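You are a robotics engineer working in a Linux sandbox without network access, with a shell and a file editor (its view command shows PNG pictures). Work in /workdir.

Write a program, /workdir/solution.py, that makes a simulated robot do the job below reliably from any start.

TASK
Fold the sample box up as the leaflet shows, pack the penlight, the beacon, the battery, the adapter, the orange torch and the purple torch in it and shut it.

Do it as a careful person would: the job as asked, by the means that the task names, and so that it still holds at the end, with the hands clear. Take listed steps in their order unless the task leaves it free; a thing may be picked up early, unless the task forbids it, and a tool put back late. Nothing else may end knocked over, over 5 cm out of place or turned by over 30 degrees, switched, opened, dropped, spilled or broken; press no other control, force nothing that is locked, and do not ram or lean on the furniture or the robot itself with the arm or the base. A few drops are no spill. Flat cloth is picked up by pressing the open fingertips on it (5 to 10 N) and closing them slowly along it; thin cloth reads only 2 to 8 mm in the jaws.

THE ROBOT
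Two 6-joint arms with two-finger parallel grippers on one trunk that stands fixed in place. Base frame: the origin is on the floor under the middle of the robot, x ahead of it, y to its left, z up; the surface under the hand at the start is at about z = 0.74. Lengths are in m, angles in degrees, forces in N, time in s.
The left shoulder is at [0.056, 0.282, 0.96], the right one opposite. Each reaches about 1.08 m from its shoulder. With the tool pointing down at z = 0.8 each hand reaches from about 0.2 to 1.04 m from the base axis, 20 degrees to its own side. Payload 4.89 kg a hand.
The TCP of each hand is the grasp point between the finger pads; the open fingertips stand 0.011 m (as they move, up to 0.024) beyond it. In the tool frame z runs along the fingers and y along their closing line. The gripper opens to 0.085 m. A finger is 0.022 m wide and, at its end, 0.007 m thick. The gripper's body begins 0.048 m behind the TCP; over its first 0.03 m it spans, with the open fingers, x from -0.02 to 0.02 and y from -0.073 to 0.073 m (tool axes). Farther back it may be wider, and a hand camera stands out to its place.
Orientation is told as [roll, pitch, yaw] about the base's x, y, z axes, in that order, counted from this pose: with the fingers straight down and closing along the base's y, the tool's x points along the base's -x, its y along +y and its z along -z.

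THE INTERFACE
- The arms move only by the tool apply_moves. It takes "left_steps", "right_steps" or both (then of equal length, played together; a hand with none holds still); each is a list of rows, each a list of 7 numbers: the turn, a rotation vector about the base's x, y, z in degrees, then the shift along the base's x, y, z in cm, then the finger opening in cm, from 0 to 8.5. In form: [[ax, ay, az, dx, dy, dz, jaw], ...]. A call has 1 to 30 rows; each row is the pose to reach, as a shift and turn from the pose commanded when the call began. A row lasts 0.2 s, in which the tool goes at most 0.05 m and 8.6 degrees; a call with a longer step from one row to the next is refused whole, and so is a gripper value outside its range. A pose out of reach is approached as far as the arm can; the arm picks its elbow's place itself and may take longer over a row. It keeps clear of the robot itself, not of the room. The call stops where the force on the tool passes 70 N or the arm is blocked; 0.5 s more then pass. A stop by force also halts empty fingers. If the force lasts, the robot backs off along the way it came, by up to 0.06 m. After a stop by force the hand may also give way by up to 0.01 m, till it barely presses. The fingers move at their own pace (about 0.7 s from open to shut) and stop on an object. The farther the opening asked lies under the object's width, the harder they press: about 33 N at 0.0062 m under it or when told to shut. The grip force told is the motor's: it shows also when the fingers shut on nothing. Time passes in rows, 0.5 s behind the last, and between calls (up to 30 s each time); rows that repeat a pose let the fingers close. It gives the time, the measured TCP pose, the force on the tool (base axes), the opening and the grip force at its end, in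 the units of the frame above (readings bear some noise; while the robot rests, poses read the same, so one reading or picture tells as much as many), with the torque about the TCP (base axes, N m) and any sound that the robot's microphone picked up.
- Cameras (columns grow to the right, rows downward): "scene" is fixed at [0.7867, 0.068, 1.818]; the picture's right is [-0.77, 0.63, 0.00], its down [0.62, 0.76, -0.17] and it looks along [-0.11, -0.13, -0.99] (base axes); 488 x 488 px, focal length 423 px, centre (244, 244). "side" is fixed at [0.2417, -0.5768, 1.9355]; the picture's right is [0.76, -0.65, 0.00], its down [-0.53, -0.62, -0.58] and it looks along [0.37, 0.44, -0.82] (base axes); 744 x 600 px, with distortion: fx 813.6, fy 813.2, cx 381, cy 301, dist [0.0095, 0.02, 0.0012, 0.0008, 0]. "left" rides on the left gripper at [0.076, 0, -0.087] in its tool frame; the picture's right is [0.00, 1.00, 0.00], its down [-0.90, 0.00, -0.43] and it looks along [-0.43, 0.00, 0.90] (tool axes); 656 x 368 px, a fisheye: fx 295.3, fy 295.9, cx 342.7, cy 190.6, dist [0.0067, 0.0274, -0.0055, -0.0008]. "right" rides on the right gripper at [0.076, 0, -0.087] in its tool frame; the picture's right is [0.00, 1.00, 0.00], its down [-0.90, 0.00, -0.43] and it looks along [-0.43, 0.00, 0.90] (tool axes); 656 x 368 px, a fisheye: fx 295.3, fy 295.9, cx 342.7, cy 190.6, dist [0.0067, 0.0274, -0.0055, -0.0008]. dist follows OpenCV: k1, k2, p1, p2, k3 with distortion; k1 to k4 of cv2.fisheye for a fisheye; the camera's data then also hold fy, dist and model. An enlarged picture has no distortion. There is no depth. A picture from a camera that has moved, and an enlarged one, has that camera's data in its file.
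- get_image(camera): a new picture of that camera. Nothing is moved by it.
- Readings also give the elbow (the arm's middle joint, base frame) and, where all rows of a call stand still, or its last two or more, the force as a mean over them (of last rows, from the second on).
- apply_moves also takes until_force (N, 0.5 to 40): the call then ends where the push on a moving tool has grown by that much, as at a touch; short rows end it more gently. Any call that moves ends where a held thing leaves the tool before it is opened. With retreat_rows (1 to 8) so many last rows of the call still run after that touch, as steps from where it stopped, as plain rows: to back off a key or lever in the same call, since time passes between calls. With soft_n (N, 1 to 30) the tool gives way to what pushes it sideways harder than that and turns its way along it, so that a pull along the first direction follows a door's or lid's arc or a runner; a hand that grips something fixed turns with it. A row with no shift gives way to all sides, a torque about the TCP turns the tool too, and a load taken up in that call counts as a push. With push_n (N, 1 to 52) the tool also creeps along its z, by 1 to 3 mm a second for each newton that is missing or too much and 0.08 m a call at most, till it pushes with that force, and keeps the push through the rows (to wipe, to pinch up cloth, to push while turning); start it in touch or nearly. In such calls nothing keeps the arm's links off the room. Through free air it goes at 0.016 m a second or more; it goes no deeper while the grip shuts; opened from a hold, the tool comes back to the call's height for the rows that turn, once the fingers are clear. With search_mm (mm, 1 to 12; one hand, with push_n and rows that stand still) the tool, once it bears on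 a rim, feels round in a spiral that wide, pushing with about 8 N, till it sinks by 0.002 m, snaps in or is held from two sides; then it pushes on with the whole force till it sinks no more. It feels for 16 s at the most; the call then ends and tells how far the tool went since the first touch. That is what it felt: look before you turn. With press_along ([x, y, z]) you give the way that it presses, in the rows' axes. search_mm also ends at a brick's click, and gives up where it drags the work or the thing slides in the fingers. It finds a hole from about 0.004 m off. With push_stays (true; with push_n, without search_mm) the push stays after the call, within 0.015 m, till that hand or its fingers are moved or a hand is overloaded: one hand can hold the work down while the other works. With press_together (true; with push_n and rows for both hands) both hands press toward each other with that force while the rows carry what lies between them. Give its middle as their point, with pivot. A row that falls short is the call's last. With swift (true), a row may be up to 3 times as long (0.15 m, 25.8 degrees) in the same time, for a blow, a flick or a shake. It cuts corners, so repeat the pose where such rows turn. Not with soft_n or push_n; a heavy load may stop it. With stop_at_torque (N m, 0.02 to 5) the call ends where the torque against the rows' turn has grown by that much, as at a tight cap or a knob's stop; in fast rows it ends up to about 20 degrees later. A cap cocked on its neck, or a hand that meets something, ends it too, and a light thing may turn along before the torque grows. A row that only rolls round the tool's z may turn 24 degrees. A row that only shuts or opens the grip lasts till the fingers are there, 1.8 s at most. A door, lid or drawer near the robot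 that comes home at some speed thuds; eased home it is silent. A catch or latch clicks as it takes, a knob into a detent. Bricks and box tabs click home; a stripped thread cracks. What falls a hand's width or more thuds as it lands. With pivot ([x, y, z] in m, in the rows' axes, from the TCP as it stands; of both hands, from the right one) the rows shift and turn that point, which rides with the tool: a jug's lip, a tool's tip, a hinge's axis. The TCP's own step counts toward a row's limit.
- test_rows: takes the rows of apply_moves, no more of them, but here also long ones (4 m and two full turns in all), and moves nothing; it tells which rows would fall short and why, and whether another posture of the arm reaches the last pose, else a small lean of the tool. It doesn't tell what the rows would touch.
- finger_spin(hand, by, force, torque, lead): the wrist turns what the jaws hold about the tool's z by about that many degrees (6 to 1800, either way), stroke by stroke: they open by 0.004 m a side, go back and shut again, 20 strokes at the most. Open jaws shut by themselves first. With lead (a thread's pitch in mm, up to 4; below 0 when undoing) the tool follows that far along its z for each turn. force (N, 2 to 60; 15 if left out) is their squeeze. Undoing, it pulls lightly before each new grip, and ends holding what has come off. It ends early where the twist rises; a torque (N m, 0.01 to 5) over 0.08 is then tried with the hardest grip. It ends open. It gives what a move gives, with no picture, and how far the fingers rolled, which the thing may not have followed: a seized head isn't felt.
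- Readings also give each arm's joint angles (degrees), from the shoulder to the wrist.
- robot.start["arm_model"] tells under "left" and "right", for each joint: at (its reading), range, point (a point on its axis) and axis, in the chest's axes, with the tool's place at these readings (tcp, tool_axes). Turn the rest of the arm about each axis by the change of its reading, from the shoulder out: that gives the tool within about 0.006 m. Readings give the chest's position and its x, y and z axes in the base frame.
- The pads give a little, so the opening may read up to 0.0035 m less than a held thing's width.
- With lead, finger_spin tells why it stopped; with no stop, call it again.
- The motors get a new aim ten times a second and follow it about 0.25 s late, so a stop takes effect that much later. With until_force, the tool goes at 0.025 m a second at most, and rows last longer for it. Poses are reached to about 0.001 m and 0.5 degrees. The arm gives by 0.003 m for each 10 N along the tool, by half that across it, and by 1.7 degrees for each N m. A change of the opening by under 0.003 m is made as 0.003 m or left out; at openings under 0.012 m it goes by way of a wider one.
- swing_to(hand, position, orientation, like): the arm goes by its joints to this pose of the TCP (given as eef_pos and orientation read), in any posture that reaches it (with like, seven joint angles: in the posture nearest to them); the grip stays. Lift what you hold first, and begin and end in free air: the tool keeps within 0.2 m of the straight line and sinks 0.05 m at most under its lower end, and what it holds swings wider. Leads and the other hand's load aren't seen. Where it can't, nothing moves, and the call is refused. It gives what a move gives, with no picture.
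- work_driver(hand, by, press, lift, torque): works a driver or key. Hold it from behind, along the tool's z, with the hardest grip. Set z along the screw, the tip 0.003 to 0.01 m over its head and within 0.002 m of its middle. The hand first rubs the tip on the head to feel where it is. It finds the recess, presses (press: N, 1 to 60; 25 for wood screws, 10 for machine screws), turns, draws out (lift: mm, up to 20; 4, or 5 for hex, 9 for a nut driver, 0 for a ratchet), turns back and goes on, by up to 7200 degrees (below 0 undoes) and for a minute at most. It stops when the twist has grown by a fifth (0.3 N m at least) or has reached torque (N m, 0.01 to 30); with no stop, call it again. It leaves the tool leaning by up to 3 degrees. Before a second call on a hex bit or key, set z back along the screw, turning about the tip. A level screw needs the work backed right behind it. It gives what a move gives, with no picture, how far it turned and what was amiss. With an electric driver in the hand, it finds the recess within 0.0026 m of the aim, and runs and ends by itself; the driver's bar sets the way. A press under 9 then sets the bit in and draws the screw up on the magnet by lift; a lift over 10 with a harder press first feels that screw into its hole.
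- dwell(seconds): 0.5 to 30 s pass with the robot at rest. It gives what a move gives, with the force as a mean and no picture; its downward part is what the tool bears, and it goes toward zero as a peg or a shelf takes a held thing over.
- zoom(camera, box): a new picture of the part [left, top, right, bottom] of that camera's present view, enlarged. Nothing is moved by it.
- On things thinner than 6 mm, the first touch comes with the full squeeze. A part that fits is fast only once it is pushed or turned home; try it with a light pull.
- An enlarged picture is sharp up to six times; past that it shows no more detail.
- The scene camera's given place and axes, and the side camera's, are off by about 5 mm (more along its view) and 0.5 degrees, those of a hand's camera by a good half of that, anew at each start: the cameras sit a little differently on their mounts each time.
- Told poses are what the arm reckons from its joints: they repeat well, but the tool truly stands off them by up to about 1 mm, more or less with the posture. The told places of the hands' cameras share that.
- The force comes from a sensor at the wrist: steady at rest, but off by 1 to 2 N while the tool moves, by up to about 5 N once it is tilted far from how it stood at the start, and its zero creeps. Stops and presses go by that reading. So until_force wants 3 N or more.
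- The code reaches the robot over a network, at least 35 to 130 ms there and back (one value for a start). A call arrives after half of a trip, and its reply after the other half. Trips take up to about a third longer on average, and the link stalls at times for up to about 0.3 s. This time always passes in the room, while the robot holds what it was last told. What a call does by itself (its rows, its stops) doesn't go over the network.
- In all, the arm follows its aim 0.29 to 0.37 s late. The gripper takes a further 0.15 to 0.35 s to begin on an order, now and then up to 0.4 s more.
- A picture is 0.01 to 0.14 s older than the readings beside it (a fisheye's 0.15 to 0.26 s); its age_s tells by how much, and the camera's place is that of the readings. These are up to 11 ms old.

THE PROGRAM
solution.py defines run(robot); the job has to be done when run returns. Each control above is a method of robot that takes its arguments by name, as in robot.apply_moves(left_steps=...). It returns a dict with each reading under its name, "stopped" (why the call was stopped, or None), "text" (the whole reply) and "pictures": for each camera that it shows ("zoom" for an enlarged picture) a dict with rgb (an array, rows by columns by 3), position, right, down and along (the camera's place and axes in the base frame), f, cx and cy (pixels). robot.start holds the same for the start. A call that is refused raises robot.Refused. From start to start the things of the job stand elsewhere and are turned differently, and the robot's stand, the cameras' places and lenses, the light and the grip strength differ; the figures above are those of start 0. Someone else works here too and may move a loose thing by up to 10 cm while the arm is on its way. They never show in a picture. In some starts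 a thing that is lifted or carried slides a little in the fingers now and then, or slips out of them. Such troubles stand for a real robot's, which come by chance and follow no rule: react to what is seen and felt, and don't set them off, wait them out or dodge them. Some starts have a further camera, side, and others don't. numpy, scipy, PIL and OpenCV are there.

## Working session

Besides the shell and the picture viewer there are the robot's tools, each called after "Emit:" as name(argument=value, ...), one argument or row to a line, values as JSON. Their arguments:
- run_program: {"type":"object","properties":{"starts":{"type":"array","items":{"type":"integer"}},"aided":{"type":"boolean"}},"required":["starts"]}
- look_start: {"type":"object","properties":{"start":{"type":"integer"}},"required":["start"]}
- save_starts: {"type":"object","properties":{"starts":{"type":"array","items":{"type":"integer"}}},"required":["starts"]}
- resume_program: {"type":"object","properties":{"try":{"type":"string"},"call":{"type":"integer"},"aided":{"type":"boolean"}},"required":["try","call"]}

Start 0 reads:
time: 0.0
left_eef_pos: [0.5777, 0.2702, 1.0276]
left_orientation: [0.0, 0.0, 0.0]
left_contact_force: [0.0, 0.0, 0.0]
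left_ft_torque: [0.0, 0.0, 0.0]
left_opening: 0.0851
left_gripper_force: 0.1
left_joint angles: [1.7, 6.3, 0.0, 100.5, 106.7, 90.0, 1.7]
left_elbow: [0.106, 0.412, 1.3818]
right_eef_pos: [0.6351, -0.2974, 1.0344]
right_orientation: [0.0, 0.0, 0.0]
right_contact_force: [0.0, 0.0, 0.0]
right_ft_torque: [0.0, 0.0, 0.0]
right_opening: 0.0851
right_gripper_force: 0.1
right_joint angles: [-1.1, 12.7, 0.0, 91.8, 104.5, 90.0, -1.1]
right_elbow: [0.1532, -0.4149, 1.3753]
chest position: [-0.0003, 0.0001, 0.96]
chest axes: [[1.0, -0.0002, 0.0], [0.0002, 1.0, 0.0], [0.0, 0.0, 1.0]]
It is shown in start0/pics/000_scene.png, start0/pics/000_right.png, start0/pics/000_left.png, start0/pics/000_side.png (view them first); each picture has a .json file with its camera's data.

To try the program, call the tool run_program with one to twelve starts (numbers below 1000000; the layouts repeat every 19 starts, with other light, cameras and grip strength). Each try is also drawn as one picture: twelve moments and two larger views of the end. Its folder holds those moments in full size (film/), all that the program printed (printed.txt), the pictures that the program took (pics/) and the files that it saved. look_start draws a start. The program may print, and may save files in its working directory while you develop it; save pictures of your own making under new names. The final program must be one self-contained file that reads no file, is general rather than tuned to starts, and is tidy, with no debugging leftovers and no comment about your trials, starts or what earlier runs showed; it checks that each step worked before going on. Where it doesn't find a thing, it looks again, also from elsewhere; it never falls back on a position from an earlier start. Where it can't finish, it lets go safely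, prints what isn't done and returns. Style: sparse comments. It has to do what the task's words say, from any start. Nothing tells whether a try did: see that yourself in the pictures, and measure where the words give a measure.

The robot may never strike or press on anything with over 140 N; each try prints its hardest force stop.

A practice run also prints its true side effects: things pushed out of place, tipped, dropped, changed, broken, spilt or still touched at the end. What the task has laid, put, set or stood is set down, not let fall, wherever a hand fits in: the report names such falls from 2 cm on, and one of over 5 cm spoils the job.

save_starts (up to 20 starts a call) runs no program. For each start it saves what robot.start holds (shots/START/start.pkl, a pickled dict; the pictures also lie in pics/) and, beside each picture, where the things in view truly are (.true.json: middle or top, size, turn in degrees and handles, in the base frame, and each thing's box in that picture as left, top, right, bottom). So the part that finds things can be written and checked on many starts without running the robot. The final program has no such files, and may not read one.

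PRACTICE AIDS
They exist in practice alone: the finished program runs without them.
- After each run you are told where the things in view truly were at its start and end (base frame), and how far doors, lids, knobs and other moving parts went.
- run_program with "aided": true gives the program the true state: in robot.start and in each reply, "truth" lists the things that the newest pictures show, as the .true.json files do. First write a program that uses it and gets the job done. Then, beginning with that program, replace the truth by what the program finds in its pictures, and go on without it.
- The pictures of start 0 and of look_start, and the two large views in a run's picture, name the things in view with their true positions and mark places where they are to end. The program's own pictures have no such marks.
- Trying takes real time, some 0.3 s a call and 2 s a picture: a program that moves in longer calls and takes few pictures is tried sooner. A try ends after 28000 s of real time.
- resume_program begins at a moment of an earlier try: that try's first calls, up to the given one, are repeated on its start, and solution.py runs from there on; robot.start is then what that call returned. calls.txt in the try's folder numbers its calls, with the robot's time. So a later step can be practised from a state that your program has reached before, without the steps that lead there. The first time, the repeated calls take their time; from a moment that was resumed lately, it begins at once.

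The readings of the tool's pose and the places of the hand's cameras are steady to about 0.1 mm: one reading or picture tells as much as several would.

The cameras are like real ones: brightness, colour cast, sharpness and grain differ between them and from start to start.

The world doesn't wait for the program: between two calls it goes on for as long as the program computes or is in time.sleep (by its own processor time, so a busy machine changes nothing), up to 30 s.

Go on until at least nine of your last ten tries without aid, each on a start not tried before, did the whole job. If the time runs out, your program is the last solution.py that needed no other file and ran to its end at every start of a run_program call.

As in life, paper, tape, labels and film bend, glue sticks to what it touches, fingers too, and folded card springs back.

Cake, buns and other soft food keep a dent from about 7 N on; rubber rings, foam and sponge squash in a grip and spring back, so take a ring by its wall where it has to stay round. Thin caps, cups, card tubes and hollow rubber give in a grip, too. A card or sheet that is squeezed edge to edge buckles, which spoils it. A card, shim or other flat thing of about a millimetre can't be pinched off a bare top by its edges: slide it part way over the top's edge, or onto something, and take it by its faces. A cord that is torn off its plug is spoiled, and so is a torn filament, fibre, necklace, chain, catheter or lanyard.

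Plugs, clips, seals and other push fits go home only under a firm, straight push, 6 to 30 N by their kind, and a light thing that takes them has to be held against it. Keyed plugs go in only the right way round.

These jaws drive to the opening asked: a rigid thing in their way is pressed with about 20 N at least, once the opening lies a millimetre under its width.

```bash
cd /workdir; ls -laR . | head -60; cat start0/pics/*.json; nproc; free -g; python3 -c "import cv2, scipy, numpy, sys; print(cv2.__version__, scipy.__version__, numpy.__version__, sys.version)"
```

```text
.:
total 16
drwxr-xr-x  4 agent agent 4096 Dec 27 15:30 .
drwxr-xr-x 22 root  root  4096 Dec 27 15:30 ..
drwxr-xr-x  2 agent agent 4096 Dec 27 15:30 pics
drwxr-xr-x  3 agent agent 4096 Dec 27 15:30 start0

./pics:
total 8
drwxr-xr-x 2 agent agent 4096 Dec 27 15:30 .
drwxr-xr-x 4 agent agent 4096 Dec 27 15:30 ..

./start0:
total 12
drwxr-xr-x 3 agent agent 4096 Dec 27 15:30 .
drwxr-xr-x 4 agent agent 4096 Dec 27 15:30 ..
drwxr-xr-x 2 agent agent 4096 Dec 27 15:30 pics

./start0/pics:
total 1640
drwxr-xr-x 2 agent agent   4096 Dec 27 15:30 .
drwxr-xr-x 3 agent agent   4096 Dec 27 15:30 ..
-rw-r--r-- 1 agent agent    270 Jan  1  1970 000_left.json
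-rw-r--r-- 1 agent agent 319077 Jan  1  1970 000_left.png
-rw-r--r-- 1 agent agent    270 Jan  1  1970 000_right.json
-rw-r--r-- 1 agent agent 346912 Jan  1  1970 000_right.png
-rw-r--r-- 1 agent agent    195 Jan  1  1970 000_scene.json
-rw-r--r-- 1 agent agent 410667 Jan  1  1970 000_scene.png
-rw-r--r-- 1 agent agent    272 Jan  1  1970 000_side.json
-rw-r--r-- 1 agent agent 572388 Jan  1  1970 000_side.png
{"position": [0.5021, 0.2703, 1.115], "right": [0.0004, 1.0, -0.0013], "down": [0.9023, 0.0001, 0.431], "along": [0.431, -0.0014, -0.9023], "f": 295.3, "cx": 342.7, "cy": 190.6, "fy": 295.9, "dist": [0.0067, 0.0274, -0.0055, -0.0008], "model": "fisheye", "age_s": 0.223}{"position": [0.5584, -0.2978, 1.1206], "right": [0.0004, 1.0, -0.0007], "down": [0.9024, -0.0, 0.431], "along": [0.431, -0.0008, -0.9024], "f": 295.3, "cx": 342.7, "cy": 190.6, "fy": 295.9, "dist": [0.0067, 0.0274, -0.0055, -0.0008], "model": "fisheye", "age_s": 0.179}{"position": [0.7867, 0.068, 1.818], "right": [-0.7736, 0.6337, 0.0], "down": [0.6247, 0.7627, -0.1673], "along": [-0.106, -0.1294, -0.9859], "f": 422.6, "cx": 244.0, "cy": 244.0, "age_s": 0.123}{"position": [0.2417, -0.5768, 1.9355], "right": [0.7608, -0.649, 0.0], "down": [-0.531, -0.6224, -0.5751], "along": [0.3732, 0.4375, -0.8181], "f": 813.6, "cx": 381.0, "cy": 301.0, "fy": 813.2, "dist": [0.0095, 0.02, 0.0012, 0.0008, 0], "model": "radial", "age_s": 0.105}2
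               total        used        free      shared  buff/cache   available
Mem:               3           0           3           0           0           3
Swap:              0           0           0
4.12.0 1.16.1 2.3.5 3.13.15 (main, Aug  5 2026, 12:25:43) [GCC 15.3.0]
```

View /workdir/start0/pics/000_scene.png

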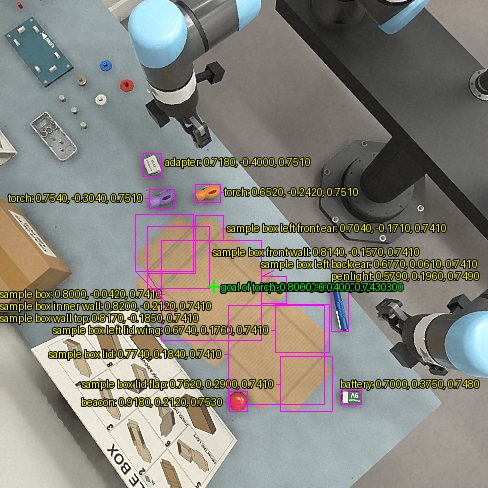

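View /workdir/start0/pics/000_side.png

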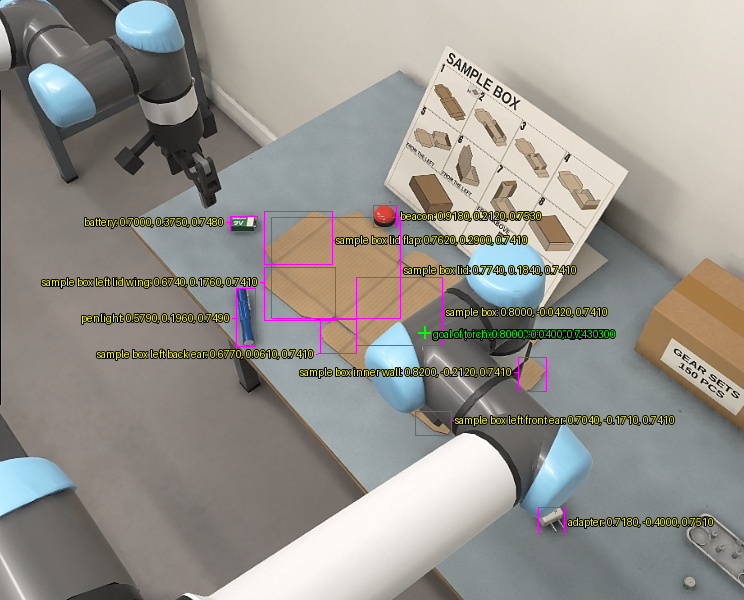

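View /workdir/start0/pics/000_left.png

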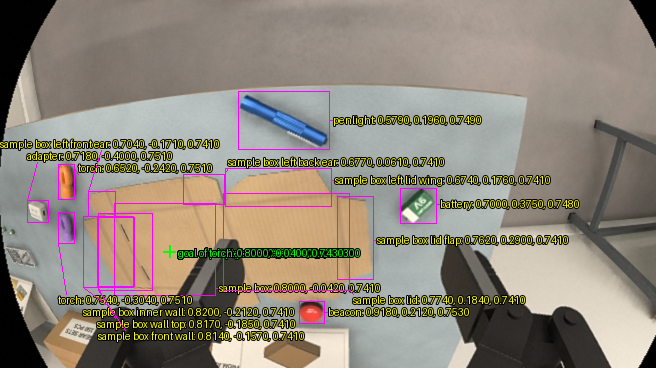

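View /workdir/start0/pics/000_right.png

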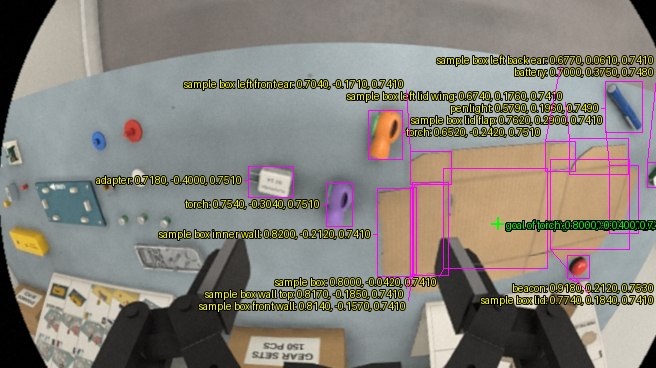

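Emit:
save_starts(
  starts=[0,1,2,3,4,5,6,7,8,9,10,11,12,13,14,15,16,17,18],
)

```text
shots/0: start.pkl, pics/000_scene.true.json, pics/000_right.true.json, pics/000_left.true.json, pics/000_side.true.json
shots/1: start.pkl, pics/000_scene.true.json, pics/000_right.true.json, pics/000_left.true.json, pics/000_side.true.json
shots/2: start.pkl, pics/000_scene.true.json, pics/000_right.true.json, pics/000_left.true.json, pics/000_side.true.json
shots/3: start.pkl, pics/000_scene.true.json, pics/000_right.true.json, pics/000_left.true.json, pics/000_side.true.json
shots/4: start.pkl, pics/000_scene.true.json, pics/000_right.true.json, pics/000_left.true.json, pics/000_side.true.json
shots/5: start.pkl, pics/000_scene.true.json, pics/000_right.true.json, pics/000_left.true.json, pics/000_side.true.json
shots/6: start.pkl, pics/000_scene.true.json, pics/000_right.true.json, pics/000_left.true.json, pics/000_side.true.json
shots/7: start.pkl, pics/000_scene.true.json, pics/000_right.true.json, pics/000_left.true.json, pics/000_side.true.json
shots/8: start.pkl, pics/000_scene.true.json, pics/000_right.true.json, pics/000_left.true.json, pics/000_side.true.json
shots/9: start.pkl, pics/000_scene.true.json, pics/000_right.true.json, pics/000_left.true.json, pics/000_side.true.json
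shots/10: start.pkl, pics/000_scene.true.json, pics/000_right.true.json, pics/000_left.true.json, pics/000_side.true.json
shots/11: start.pkl, pics/000_scene.true.json, pics/000_right.true.json, pics/000_left.true.json, pics/000_side.true.json
shots/12: start.pkl, pics/000_scene.true.json, pics/000_right.true.json, pics/000_left.true.json, pics/000_side.true.json
shots/13: start.pkl, pics/000_scene.true.json, pics/000_right.true.json, pics/000_left.true.json, pics/000_side.true.json
shots/14: start.pkl, pics/000_scene.true.json, pics/000_right.true.json, pics/000_left.true.json, pics/000_side.true.json
shots/15: start.pkl, pics/000_scene.true.json, pics/000_right.true.json, pics/000_left.true.json, pics/000_side.true.json
shots/16: start.pkl, pics/000_scene.true.json, pics/000_right.true.json, pics/000_left.true.json, pics/000_side.true.json
shots/17: start.pkl, pics/000_scene.true.json, pics/000_right.true.json, pics/000_left.true.json, pics/000_side.true.json
shots/18: start.pkl, pics/000_scene.true.json, pics/000_right.true.json, pics/000_left.true.json, pics/000_side.true.json
```

```bash
cd /workdir; ls shots/0 shots/0/pics; cat shots/0/pics/000_scene.true.json; echo; python3 -c "
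import pickle
s=pickle.load(open('shots/0/start.pkl','rb'))
for k,v in s.items():
    if k!='pictures': print(k, ':', v)
print(s['pictures'].keys())
print({k:(v if k!='rgb' else v.shape) for k,v in s['pictures']['left'].items()})
"
```

```text
shots/0:
pics
start.pkl

shots/0/pics:
000_left.json
000_left.png
000_left.true.json
000_right.json
000_right.png
000_right.true.json
000_scene.json
000_scene.png
000_scene.true.json
000_side.json
000_side.png
000_side.true.json
{"time_s": 0.0, "things": [{"name": "sample box", "centre": [0.8, -0.042, 0.741], "size": [0.173, 0.183, 0.003], "yaw": 7.0, "tilt": 0, "foot_top_z": [0.74, 0.743], "box": [161, 240, 261, 340]}, {"name": "penlight", "centre": [0.579, 0.196, 0.749], "size": [0.116, 0.021, 0.018], "yaw": -118.0, "tilt": 0, "foot_top_z": [0.739, 0.758], "box": [331, 283, 348, 331]}, {"name": "sample box inside", "top": [0.8, -0.04, 0.743], "size": [0.146, 0.146], "yaw": 7.0}, {"name": "beacon", "centre": [0.918, 0.212, 0.753], "size": [0.044, 0.044, 0.026], "yaw": 97.0, "tilt": 0, "foot_top_z": [0.74, 0.766], "box": [229, 391, 247, 411]}, {"name": "battery", "centre": [0.7, 0.375, 0.748], "size": [0.048, 0.026, 0.017], "yaw": -42.0, "tilt": 0, "foot_top_z": [0.74, 0.757], "box": [340, 390, 361, 404]}, {"name": "adapter", "centre": [0.718, -0.4, 0.751], "size": [0.06, 0.034, 0.022], "yaw": -104.0, "tilt": 0, "foot_top_z": [0.74, 0.762], "box": [143, 153, 161, 176]}, {"name": "torch", "centre": [0.652, -0.242, 0.751], "size": [0.063, 0.026, 0.036], "yaw": -15.0, "tilt": 105, "foot_top_z": [0.732, 0.77], "box": [195, 184, 220, 202]}, {"name": "torch", "centre": [0.754, -0.304, 0.751], "size": [0.063, 0.026, 0.036], "yaw": -12.0, "tilt": 105, "foot_top_z": [0.732, 0.77], "box": [149, 189, 174, 208]}, {"name": "sample box left lid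 wing", "centre": [0.674, 0.176, 0.741], "handles": [[0.658, 0.185, 0.741]], "moves": "turns", "axis": [-0.12, 0.99, 0.0], "pivot": [0.693, 0.175, 0.741], "now": 0.0, "shut_open": [90.0, 0.0], "box": [275, 304, 329, 352]}, {"name": "sample box left front ear", "centre": [0.704, -0.171, 0.741], "handles": [[0.716, -0.193, 0.741]], "moves": "turns", "axis": [-0.99, -0.12, 0.0], "pivot": [0.7, -0.142, 0.741], "now": -0.0, "shut_open": [90.0, 0.0], "box": [195, 215, 223, 240]}, {"name": "sample box lid flap", "centre": [0.762, 0.29, 0.741], "handles": [[0.761, 0.303, 0.741]], "moves": "turns", "axis": [0.99, 0.12, 0.0], "pivot": [0.764, 0.27, 0.741], "now": 0.0, "shut_open": [90.0, 0.0], "box": [280, 356, 332, 411]}, {"name": "sample box inner wall", "centre": [0.82, -0.212, 0.741], "handles": [[0.822, -0.228, 0.741]], "moves": "turns", "axis": [-0.99, -0.12, 0.0], "pivot": [0.817, -0.188, 0.741], "now": -0.0, "shut_open": [90.0, 0.0], "box": [135, 214, 193, 271]}, {"name": "sample box lid", "centre": [0.774, 0.184, 0.741], "moves": "turns", "axis": [0.99, 0.12, 0.0], "pivot": [0.784, 0.098, 0.741], "now": 0.0, "shut_open": [90.0, 0.0], "box": [228, 305, 324, 404]}, {"name": "sample box wall top", "centre": [0.817, -0.185, 0.741], "moves": "turns", "axis": [-0.99, -0.12, 0.0], "pivot": [0.817, -0.181, 0.741], "now": -0.0, "shut_open": [90.0, 0.0], "box": [147, 226, 195, 273]}, {"name": "sample box left back ear", "centre": [0.677, 0.061, 0.741], "handles": [[0.684, 0.082, 0.741]], "moves": "turns", "axis": [0.99, 0.12, 0.0], "pivot": [0.679, 0.033, 0.741], "now": 0.0, "shut_open": [90.0, 0.0], "box": [261, 276, 286, 303]}, {"name": "sample box front wall", "centre": [0.814, -0.157, 0.741], "moves": "turns", "axis": [-0.99, -0.12, 0.0], "pivot": [0.811, -0.133, 0.741], "now":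 -0.0, "shut_open": [90.0, 0.0], "box": [147, 226, 209, 288]}]}
stopped : None
text : time: 0.0
left_eef_pos: [0.5777, 0.2702, 1.0276]
left_orientation: [0.0, 0.0, 0.0]
left_contact_force: [0.0, 0.0, 0.0]
left_ft_torque: [0.0, 0.0, 0.0]
left_opening: 0.0851
left_gripper_force: 0.1
left_joint angles: [1.7, 6.3, 0.0, 100.5, 106.7, 90.0, 1.7]
left_elbow: [0.106, 0.412, 1.3818]
right_eef_pos: [0.6351, -0.2974, 1.0344]
right_orientation: [0.0, 0.0, 0.0]
right_contact_force: [0.0, 0.0, 0.0]
right_ft_torque: [0.0, 0.0, 0.0]
right_opening: 0.0851
right_gripper_force: 0.1
right_joint angles: [-1.1, 12.7, 0.0, 91.8, 104.5, 90.0, -1.1]
right_elbow: [0.1532, -0.4149, 1.3753]
chest position: [-0.0003, 0.0001, 0.96]
chest axes: [[1.0, -0.0002, 0.0], [0.0002, 1.0, 0.0], [0.0, 0.0, 1.0]]
time : 0.0
left_eef_pos : [0.5777, 0.2702, 1.0276]
left_orientation : [0.0, 0.0, 0.0]
left_contact_force : [0.0, 0.0, 0.0]
left_ft_torque : [0.0, 0.0, 0.0]
left_opening : 0.0851
left_gripper_force : 0.1
left_joint angles : [1.7, 6.3, 0.0, 100.5, 106.7, 90.0, 1.7]
left_elbow : [0.106, 0.412, 1.3818]
right_eef_pos : [0.6351, -0.2974, 1.0344]
right_orientation : [0.0, 0.0, 0.0]
right_contact_force : [0.0, 0.0, 0.0]
right_ft_torque : [0.0, 0.0, 0.0]
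right_opening : 0.0851
right_gripper_force : 0.1
right_joint angles : [-1.1, 12.7, 0.0, 91.8, 104.5, 90.0, -1.1]
right_elbow : [0.1532, -0.4149, 1.3753]
chest position : [-0.0003, 0.0001, 0.96]
chest axes : [[1.0, -0.0002, 0.0], [0.0002, 1.0, 0.0], [0.0, 0.0, 1.0]]
arm_model : {'left': {'at': [1.7, 6.26, 0.0, 100.46, 106.73, 89.97, 1.7], 'range': [[-170.0, 170.0], [-95.0, 112.0], [0.0, 0.0], [2.0, 164.0], [-66.0, 273.0], [-170.0, 170.0], [-175.0, 175.0]], 'point': [[0.06, 0.42, 0.0], [0.0559, 0.2821, 0.0], [0.0559, 0.2821, 0.0], [0.1061, 0.4116, 0.4225], [0.4814, 0.4005, 0.3097], [0.4776, 0.2735, 0.3097], [0.5776, 0.2705, 0.2097]], 'axis': [[0.0, 0.0, -1.0], [0.0297, 0.9996, 0.0], [0.0, 0.0, 0.0], [0.0297, 0.9996, 0.0], [-0.0297, -0.9996, 0.0], [0.9996, -0.0297, 0.0001], [-0.0001, 0.0005, 1.0]], 'slides': [False, False, False, False, False, False, False], 'tcp': [0.5776, 0.2704, 0.0676], 'tool_axes': [[-1.0, 0.0001, -0.0001], [0.0001, 1.0, -0.0005], [0.0001, -0.0005, -1.0]]}, 'right': {'at': [-1.12, 12.68, 0.0, 91.82, 104.49, 90.0, -1.11], 'range': [[-170.0, 170.0], [-95.0, 112.0], [0.0, 0.0], [2.0, 164.0], [-66.0, 273.0], [-170.0, 170.0], [-175.0, 175.0]], 'point': [[0.06, -0.42, 0.0], [0.0627, -0.282, 0.0], [0.0627, -0.282, 0.0], [0.1534, -0.4148, 0.4146], [0.5328, -0.4222, 0.3165], [0.5353, -0.2953, 0.3165], [0.6353, -0.2972, 0.2165]], 'axis': [[0.0, 0.0, 1.0], [0.0195, 0.9998, 0.0], [0.0, 0.0, 0.0], [0.0195, 0.9998, 0.0], [-0.0195, -0.9998, 0.0], [-0.9998, 0.0195, 0.0002], [-0.0002, 0.0, -1.0]], 'slides': [False, False, False, False, False, False, False], 'tcp': [0.6353, -0.2972, 0.0744], 'tool_axes': [[-1.0, 0.0001, 0.0002], [0.0001, 1.0, 0.0], [-0.0002, 0.0, -1.0]]}}
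dict_keys(['scene', 'right', 'left', 'side'])
{'position': array([0.5021, 0.2703, 1.115 ]), 'right': array([ 4.0e-04,  1.0e+00, -1.3e-03]), 'down': array([9.023e-01, 1.000e-04, 4.310e-01]), 'along': array([ 0.431 , -0.0014, -0.9023]), 'f': 295.3, 'cx': 342.7, 'cy': 190.6, 'fy': 295.9, 'dist': array([ 0.0067,  0.0274, -0.0055, -0.0008]), 'model': 'fisheye', 'age_s': 0.223, 'rgb': (368, 656, 3)}
```

```bash
cd /workdir; mkdir -p tmp; python3 -c "
import cv2, numpy as np
ims=[cv2.imread(f'shots/{i}/pics/000_scene.png') for i in range(19)]
print([im.shape for im in ims])
ims=[cv2.resize(im,(488,488)) for im in ims]+[np.zeros((488,488,3),np.uint8)]
for i,im in enumerate(ims): cv2.putText(im,str(i),(5,25),0,0.9,(0,0,255),2)
cv2.imwrite('tmp/a.png',np.vstack([np.hstack(ims[r*4:r*4+4]) for r in range(0,3)]))
cv2.imwrite('tmp/b.png',np.vstack([np.hstack(ims[r*4:r*4+4]) for r in range(3,5)]))
"
python3 -c "
import json,pickle
for i in range(19):
    s=pickle.load(open(f'/workdir/shots/{i}/start.pkl','rb'))
    print(i, s['left_eef_pos'], s['right_eef_pos'], s['chest position'], s['chest axes'][0], s['pictures']['scene']['position'], list(s['pictures']))
    seen={}
    for c in s['pictures']:
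        for t in json.load(open(f'/workdir/shots/{i}/pics/000_{c}.true.json'))['things']:
            seen[(t['name'],tuple(t.get('centre',t.get('top'))))]=t
    for t in seen.values():
        if 'size' in t: print('   ',t['name'],t.get('centre',t.get('top')),t['size'],t['yaw'],t.get('tilt'))
"
```

```text
[(488, 488, 3), (488, 488, 3), (488, 488, 3), (488, 488, 3), (488, 488, 3), (488, 488, 3), (488, 488, 3), (488, 488, 3), (488, 488, 3), (488, 488, 3), (488, 488, 3), (488, 488, 3), (488, 488, 3), (488, 488, 3), (488, 488, 3), (488, 488, 3), (488, 488, 3), (488, 488, 3), (488, 488, 3)]
0 [0.5777, 0.2702, 1.0276] [0.6351, -0.2974, 1.0344] [-0.0003, 0.0001, 0.96] [1.0, -0.0002, 0.0] [0.7867 0.068  1.818 ] ['scene', 'right', 'left', 'side']
    sample box [0.8, -0.042, 0.741] [0.173, 0.183, 0.003] 7.0 0
    penlight [0.579, 0.196, 0.749] [0.116, 0.021, 0.018] -118.0 0
    sample box inside [0.8, -0.04, 0.743] [0.146, 0.146] 7.0 None
    beacon [0.918, 0.212, 0.753] [0.044, 0.044, 0.026] 97.0 0
    battery [0.7, 0.375, 0.748] [0.048, 0.026, 0.017] -42.0 0
    adapter [0.718, -0.4, 0.751] [0.06, 0.034, 0.022] -104.0 0
    torch [0.652, -0.242, 0.751] [0.063, 0.026, 0.036] -15.0 105
    torch [0.754, -0.304, 0.751] [0.063, 0.026, 0.036] -12.0 105
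1 [0.5973, 0.1376, 0.9762] [0.6075, -0.4375, 1.0009] [0.0001, -0.0, 0.96] [1.0, 0.0, 0.0] [ 0.3358 -0.1374  1.8125] ['scene', 'right', 'left', 'side']
    sample box [0.62, -0.182, 0.741] [0.173, 0.183, 0.003] -5.0 0
    penlight [0.651, 0.302, 0.749] [0.116, 0.021, 0.018] -40.0 0
    sample box inside [0.62, -0.18, 0.743] [0.146, 0.146] -5.0 None
    beacon [0.884, 0.322, 0.753] [0.044, 0.044, 0.026] 3.0 0
    battery [0.758, 0.243, 0.748] [0.048, 0.026, 0.017] -129.0 0
    adapter [0.814, -0.505, 0.751] [0.06, 0.034, 0.022] -67.0 0
    torch [0.543, -0.462, 0.751] [0.063, 0.026, 0.036] -17.0 105
    torch [0.645, -0.481, 0.751] [0.063, 0.026, 0.036] -20.0 105
2 [0.5702, 0.2814, 1.0179] [0.5393, -0.2575, 1.0411] [-0.0, 0.0001, 0.96] [1.0, -0.0002, 0.0] [ 0.3375 -0.0945  1.815 ] ['scene', 'right', 'left', 'side']
    sample box [0.577, -0.089, 0.741] [0.173, 0.183, 0.003] -21.0 0
    penlight [0.597, 0.398, 0.749] [0.116, 0.021, 0.018] 59.0 0
    sample box inside [0.577, -0.088, 0.743] [0.146, 0.146] -21.0 None
    beacon [0.724, 0.368, 0.753] [0.044, 0.044, 0.026] -82.0 0
    battery [0.499, 0.234, 0.748] [0.048, 0.026, 0.017] 45.0 0
    adapter [0.728, -0.255, 0.751] [0.06, 0.034, 0.022] -49.0 0
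    torch [0.488, -0.338, 0.751] [0.063, 0.026, 0.036] -5.0 105
    torch [0.753, -0.341, 0.751] [0.063, 0.026, 0.036] -34.0 105
3 [0.6699, 0.2541, 1.0658] [0.6338, -0.254, 1.0225] [-0.0, -0.0001, 0.9601] [1.0, -0.0002, 0.0] [ 0.3875 -0.0107  1.751 ] ['scene', 'right', 'left', 'side']
    sample box [0.706, -0.067, 0.741] [0.173, 0.183, 0.003] 10.0 0
    penlight [0.785, 0.412, 0.749] [0.116, 0.021, 0.018] -69.0 0
    sample box inside [0.706, -0.066, 0.743] [0.146, 0.146] 10.0 None
    beacon [0.911, 0.068, 0.753] [0.044, 0.044, 0.026] 17.0 0
    battery [0.951, 0.232, 0.748] [0.048, 0.026, 0.017] -19.0 0
    adapter [0.958, -0.056, 0.751] [0.06, 0.034, 0.022] 109.0 0
    torch [0.641, -0.299, 0.751] [0.063, 0.026, 0.036] -34.0 105
    torch [0.847, -0.324, 0.751] [0.063, 0.026, 0.036] 33.0 105
4 [0.6739, 0.2057, 1.0472] [0.5146, -0.2217, 1.0246] [0.0, -0.0, 0.9598] [1.0, -0.0002, 0.0] [0.4177 0.0103 1.82  ] ['scene', 'right', 'left', 'side']
    sample box [0.643, -0.09, 0.741] [0.173, 0.183, 0.003] 13.0 0
    penlight [0.774, 0.275, 0.749] [0.116, 0.021, 0.018] -144.0 0
    sample box inside [0.643, -0.089, 0.743] [0.146, 0.146] 13.0 None
    beacon [0.793, 0.175, 0.753] [0.044, 0.044, 0.026] 6.0 0
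    battery [1.008, 0.333, 0.748] [0.048, 0.026, 0.017] 150.0 0
    adapter [0.692, -0.411, 0.751] [0.06, 0.034, 0.022] -34.0 0
    torch [0.584, -0.33, 0.751] [0.063, 0.026, 0.036] -22.0 105
    torch [0.784, -0.342, 0.751] [0.063, 0.026, 0.036] -26.0 105
5 [0.643, 0.2046, 1.0675] [0.6388, -0.3417, 1.0407] [0.0002, -0.0001, 0.9602] [1.0, -0.0002, 0.0] [ 0.4334 -0.1083  1.7703] ['scene', 'right', 'left', 'side']
    sample box [0.764, -0.169, 0.741] [0.173, 0.183, 0.003] -19.0 0
    penlight [0.729, 0.263, 0.749] [0.116, 0.021, 0.018] -85.0 0
    sample box inside [0.764, -0.167, 0.743] [0.146, 0.146] -19.0 None
    beacon [0.647, 0.1, 0.753] [0.044, 0.044, 0.026] 21.0 0
    battery [0.959, 0.237, 0.748] [0.048, 0.026, 0.017] -12.0 0
    adapter [0.975, -0.218, 0.751] [0.06, 0.034, 0.022] 65.0 0
    torch [0.648, -0.426, 0.751] [0.063, 0.026, 0.036] -24.0 105
    torch [0.889, -0.458, 0.751] [0.063, 0.026, 0.036] 33.0 105
6 [0.5288, 0.1853, 1.0436] [0.607, -0.3654, 1.0695] [0.0002, -0.0, 0.9602] [1.0, -0.0002, 0.0] [0.8009 0.0486 1.7841] ['scene', 'right', 'left', 'side']
    sample box [0.719, -0.106, 0.741] [0.173, 0.183, 0.003] 24.0 0
    penlight [0.786, 0.272, 0.749] [0.116, 0.021, 0.018] 163.0 0
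    sample box inside [0.718, -0.104, 0.743] [0.146, 0.146] 24.0 None
    beacon [1.005, 0.156, 0.753] [0.044, 0.044, 0.026] -125.0 0
    battery [0.881, 0.093, 0.748] [0.048, 0.026, 0.017] 170.0 0
    adapter [0.835, -0.398, 0.751] [0.06, 0.034, 0.022] 26.0 0
    torch [0.616, -0.428, 0.751] [0.063, 0.026, 0.036] -21.0 105
    torch [0.856, -0.307, 0.751] [0.063, 0.026, 0.036] -13.0 105
7 [0.5408, 0.145, 0.9756] [0.6836, -0.3854, 0.9991] [0.0001, 0.0, 0.9599] [1.0, -0.0002, 0.0] [ 0.3871 -0.072   1.8185] ['scene', 'right', 'left', 'side']
    sample box [0.685, -0.038, 0.741] [0.173, 0.183, 0.003] 20.0 0
    penlight [0.693, 0.374, 0.749] [0.116, 0.021, 0.018] -8.0 0
    sample box inside [0.684, -0.037, 0.743] [0.146, 0.146] 20.0 None
    beacon [0.9, 0.1, 0.753] [0.044, 0.044, 0.026] 73.0 0
    battery [0.886, 0.227, 0.748] [0.048, 0.026, 0.017] -132.0 0
    adapter [0.68, -0.476, 0.751] [0.06, 0.034, 0.022] 5.0 0
    torch [0.671, -0.289, 0.751] [0.063, 0.026, 0.036] 12.0 105
    torch [0.799, -0.421, 0.751] [0.063, 0.026, 0.036] 37.0 105
8 [0.6591, 0.2147, 0.9945] [0.6546, -0.4161, 0.9983] [-0.0001, -0.0001, 0.9601] [1.0, -0.0002, 0.0] [ 0.4138 -0.1212  1.8198] ['scene', 'right', 'left', 'side']
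    sample box [0.585, -0.109, 0.741] [0.173, 0.183, 0.003] -9.0 0
    penlight [0.843, 0.335, 0.749] [0.116, 0.021, 0.018] -44.0 0
    sample box inside [0.585, -0.107, 0.743] [0.146, 0.146] -9.0 None
    beacon [0.501, 0.23, 0.753] [0.044, 0.044, 0.026] -65.0 0
    battery [0.491, 0.307, 0.748] [0.048, 0.026, 0.017] -140.0 0
    adapter [0.886, -0.319, 0.751] [0.06, 0.034, 0.022] -26.0 0
    torch [0.555, -0.437, 0.751] [0.063, 0.026, 0.036] 4.0 105
    torch [0.751, -0.27, 0.751] [0.063, 0.026, 0.036] -13.0 105
9 [0.6592, 0.2824, 1.0654] [0.5816, -0.1196, 1.0813] [-0.0, -0.0, 0.96] [1.0, -0.0002, 0.0] [0.6114 0.341  1.7485] ['scene', 'right', 'left', 'side']
    sample box [0.694, 0.009, 0.741] [0.173, 0.183, 0.003] -7.0 0
    penlight [0.625, 0.428, 0.749] [0.116, 0.021, 0.018] -39.0 0
    sample box inside [0.694, 0.01, 0.743] [0.146, 0.146] -7.0 None
    beacon [0.807, 0.423, 0.753] [0.044, 0.044, 0.026] 71.0 0
    battery [0.894, 0.204, 0.748] [0.048, 0.026, 0.017] -98.0 0
    adapter [0.935, 0.01, 0.751] [0.06, 0.034, 0.022] 51.0 0
    torch [0.62, -0.229, 0.751] [0.063, 0.026, 0.036] -4.0 105
    torch [0.869, -0.204, 0.751] [0.063, 0.026, 0.036] 3.0 105
10 [0.6705, 0.3505, 1.0572] [0.6517, -0.2179, 0.9782] [-0.0, -0.0001, 0.96] [1.0, -0.0002, 0.0] [0.5666 0.0347 1.8145] ['scene', 'right', 'left', 'side']
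    sample box [0.75, -0.064, 0.741] [0.173, 0.183, 0.003] -11.0 0
    penlight [0.787, 0.436, 0.749] [0.116, 0.021, 0.018] 111.0 0
    sample box inside [0.75, -0.063, 0.743] [0.146, 0.146] -11.0 None
    beacon [0.677, 0.442, 0.753] [0.044, 0.044, 0.026] -161.0 0
    battery [0.908, 0.336, 0.748] [0.048, 0.026, 0.017] 71.0 0
    adapter [0.953, 0.0, 0.751] [0.06, 0.034, 0.022] -143.0 0
    torch [0.6, -0.267, 0.751] [0.063, 0.026, 0.036] -11.0 105
    torch [0.71, -0.289, 0.751] [0.063, 0.026, 0.036] -16.0 105
11 [0.5514, 0.0994, 1.0171] [0.5383, -0.3236, 0.9924] [-0.0001, 0.0001, 0.9602] [1.0, -0.0002, 0.0] [ 0.3955 -0.1051  1.8306] ['scene', 'right', 'left', 'side']
    sample box [0.61, -0.162, 0.741] [0.173, 0.183, 0.003] -1.0 0
    penlight [0.61, 0.291, 0.749] [0.116, 0.021, 0.018] 55.0 0
    sample box inside [0.61, -0.16, 0.743] [0.146, 0.146] -1.0 None
    beacon [0.774, 0.316, 0.753] [0.044, 0.044, 0.026] -12.0 0
    battery [0.765, 0.164, 0.748] [0.048, 0.026, 0.017] 3.0 0
    adapter [0.684, -0.554, 0.751] [0.06, 0.034, 0.022] -22.0 0
    torch [0.503, -0.378, 0.751] [0.063, 0.026, 0.036] 6.0 105
    torch [0.691, -0.407, 0.751] [0.063, 0.026, 0.036] 32.0 105
12 [0.6931, 0.2047, 0.9736] [0.7125, -0.3311, 0.9916] [0.0002, 0.0001, 0.9601] [1.0, -0.0002, 0.0] [ 0.4545 -0.1307  1.7632] ['scene', 'right', 'left', 'side']
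    sample box [0.833, 0.017, 0.741] [0.173, 0.183, 0.003] 174.0 0
    penlight [0.594, 0.262, 0.749] [0.116, 0.021, 0.018] -65.0 0
    sample box inside [0.833, 0.015, 0.743] [0.146, 0.146] 174.0 None
    beacon [0.857, 0.293, 0.753] [0.044, 0.044, 0.026] -135.0 0
    battery [0.67, 0.259, 0.748] [0.048, 0.026, 0.017] 176.0 0
    adapter [1.003, -0.288, 0.751] [0.06, 0.034, 0.022] 92.0 0
    torch [0.606, -0.407, 0.751] [0.063, 0.026, 0.036] -13.0 105
    torch [0.864, -0.373, 0.751] [0.063, 0.026, 0.036] -27.0 105
13 [0.6323, 0.3508, 1.0695] [0.6803, -0.3103, 1.0672] [-0.0001, -0.0001, 0.96] [1.0, -0.0002, 0.0] [ 0.4421 -0.0414  1.8348] ['scene', 'right', 'left', 'side']
    sample box [0.696, 0.012, 0.741] [0.173, 0.183, 0.003] -18.0 0
    penlight [0.64, 0.393, 0.749] [0.116, 0.021, 0.018] -23.0 0
    sample box inside [0.696, 0.014, 0.743] [0.146, 0.146] -18.0 None
    beacon [0.905, 0.109, 0.753] [0.044, 0.044, 0.026] 83.0 0
    battery [0.929, 0.362, 0.748] [0.048, 0.026, 0.017] -21.0 0
    adapter [0.87, -0.182, 0.751] [0.06, 0.034, 0.022] -12.0 0
    torch [0.663, -0.265, 0.751] [0.063, 0.026, 0.036] -18.0 105
    torch [0.607, -0.349, 0.751] [0.063, 0.026, 0.036] 28.0 105
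14 [0.6486, 0.2425, 1.0159] [0.6497, -0.2849, 1.0504] [-0.0001, 0.0001, 0.96] [1.0, -0.0002, 0.0] [ 0.2886 -0.0393  1.7733] ['scene', 'right', 'left', 'side']
    sample box [0.635, -0.135, 0.741] [0.173, 0.183, 0.003] -1.0 0
    penlight [0.89, 0.328, 0.749] [0.116, 0.021, 0.018] -140.0 0
    sample box inside [0.636, -0.133, 0.743] [0.146, 0.146] -1.0 None
    beacon [0.666, 0.362, 0.753] [0.044, 0.044, 0.026] -137.0 0
    battery [0.657, 0.279, 0.748] [0.048, 0.026, 0.017] 159.0 0
    adapter [0.866, -0.291, 0.751] [0.06, 0.034, 0.022] 99.0 0
    torch [0.561, -0.383, 0.751] [0.063, 0.026, 0.036] -42.0 105
    torch [0.787, -0.4, 0.751] [0.063, 0.026, 0.036] -3.0 105
15 [0.6329, 0.2685, 1.0231] [0.6685, -0.3658, 1.0608] [-0.0001, 0.0002, 0.9599] [1.0, -0.0002, 0.0] [ 0.5722 -0.0564  1.7954] ['scene', 'right', 'left', 'side']
    sample box [0.743, -0.067, 0.741] [0.173, 0.183, 0.003] 18.0 0
    penlight [0.816, 0.341, 0.749] [0.116, 0.021, 0.018] 121.0 0
    sample box inside [0.742, -0.066, 0.743] [0.146, 0.146] 18.0 None
    beacon [0.889, 0.145, 0.753] [0.044, 0.044, 0.026] 0.0 0
    battery [0.657, 0.352, 0.748] [0.048, 0.026, 0.017] -178.0 0
    adapter [0.773, -0.317, 0.751] [0.06, 0.034, 0.022] 176.0 0
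    torch [0.613, -0.281, 0.751] [0.063, 0.026, 0.036] -6.0 105
    torch [0.825, -0.394, 0.751] [0.063, 0.026, 0.036] -4.0 105
16 [0.5451, 0.1318, 1.0711] [0.5758, -0.3645, 1.0647] [0.0001, -0.0001, 0.96] [1.0, -0.0002, 0.0] [ 0.5697 -0.1393  1.7977] ['scene', 'right', 'left', 'side']
    sample box [0.669, -0.096, 0.741] [0.173, 0.183, 0.003] 21.0 0
    penlight [0.915, 0.254, 0.749] [0.116, 0.021, 0.018] -90.0 0
    sample box inside [0.668, -0.095, 0.743] [0.146, 0.146] 21.0 None
    beacon [0.844, 0.279, 0.753] [0.044, 0.044, 0.026] 169.0 0
    battery [0.733, 0.291, 0.748] [0.048, 0.026, 0.017] 98.0 0
    adapter [0.823, -0.353, 0.751] [0.06, 0.034, 0.022] 179.0 0
    torch [0.686, -0.319, 0.751] [0.063, 0.026, 0.036] 2.0 105
    torch [0.789, -0.432, 0.751] [0.063, 0.026, 0.036] 1.0 105
17 [0.5528, 0.0909, 1.0614] [0.5566, -0.4504, 1.0636] [0.0002, 0.0002, 0.9601] [1.0, 0.0, 0.0] [ 0.6609 -0.179   1.8479] ['scene', 'right', 'left', 'side']
    sample box [0.717, -0.151, 0.741] [0.173, 0.183, 0.003] 16.0 0
    penlight [0.704, 0.267, 0.749] [0.116, 0.021, 0.018] 131.0 0
    sample box inside [0.717, -0.149, 0.743] [0.146, 0.146] 16.0 None
    beacon [0.537, 0.17, 0.753] [0.044, 0.044, 0.026] 56.0 0
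    battery [0.853, 0.232, 0.748] [0.048, 0.026, 0.017] -115.0 0
    adapter [0.621, -0.538, 0.751] [0.06, 0.034, 0.022] 105.0 0
    torch [0.586, -0.365, 0.751] [0.063, 0.026, 0.036] 11.0 105
    torch [0.687, -0.443, 0.751] [0.063, 0.026, 0.036] -15.0 105
18 [0.5446, 0.1302, 1.0062] [0.5617, -0.2619, 1.0681] [0.0001, -0.0001, 0.9597] [1.0, -0.0002, 0.0] [0.8183 0.0084 1.8071] ['scene', 'right', 'left', 'side']
    sample box [0.74, -0.105, 0.741] [0.173, 0.183, 0.003] 27.0 0
    penlight [0.848, 0.186, 0.749] [0.116, 0.021, 0.018] 67.0 0
    sample box inside [0.739, -0.104, 0.743] [0.146, 0.146] 27.0 None
    beacon [0.971, 0.262, 0.753] [0.044, 0.044, 0.026] -6.0 0
    battery [0.592, 0.334, 0.748] [0.048, 0.026, 0.017] -156.0 0
    adapter [0.881, -0.337, 0.751] [0.06, 0.034, 0.022] 179.0 0
    torch [0.61, -0.342, 0.751] [0.063, 0.026, 0.036] 6.0 105
    torch [0.689, -0.432, 0.751] [0.063, 0.026, 0.036] 20.0 105
```

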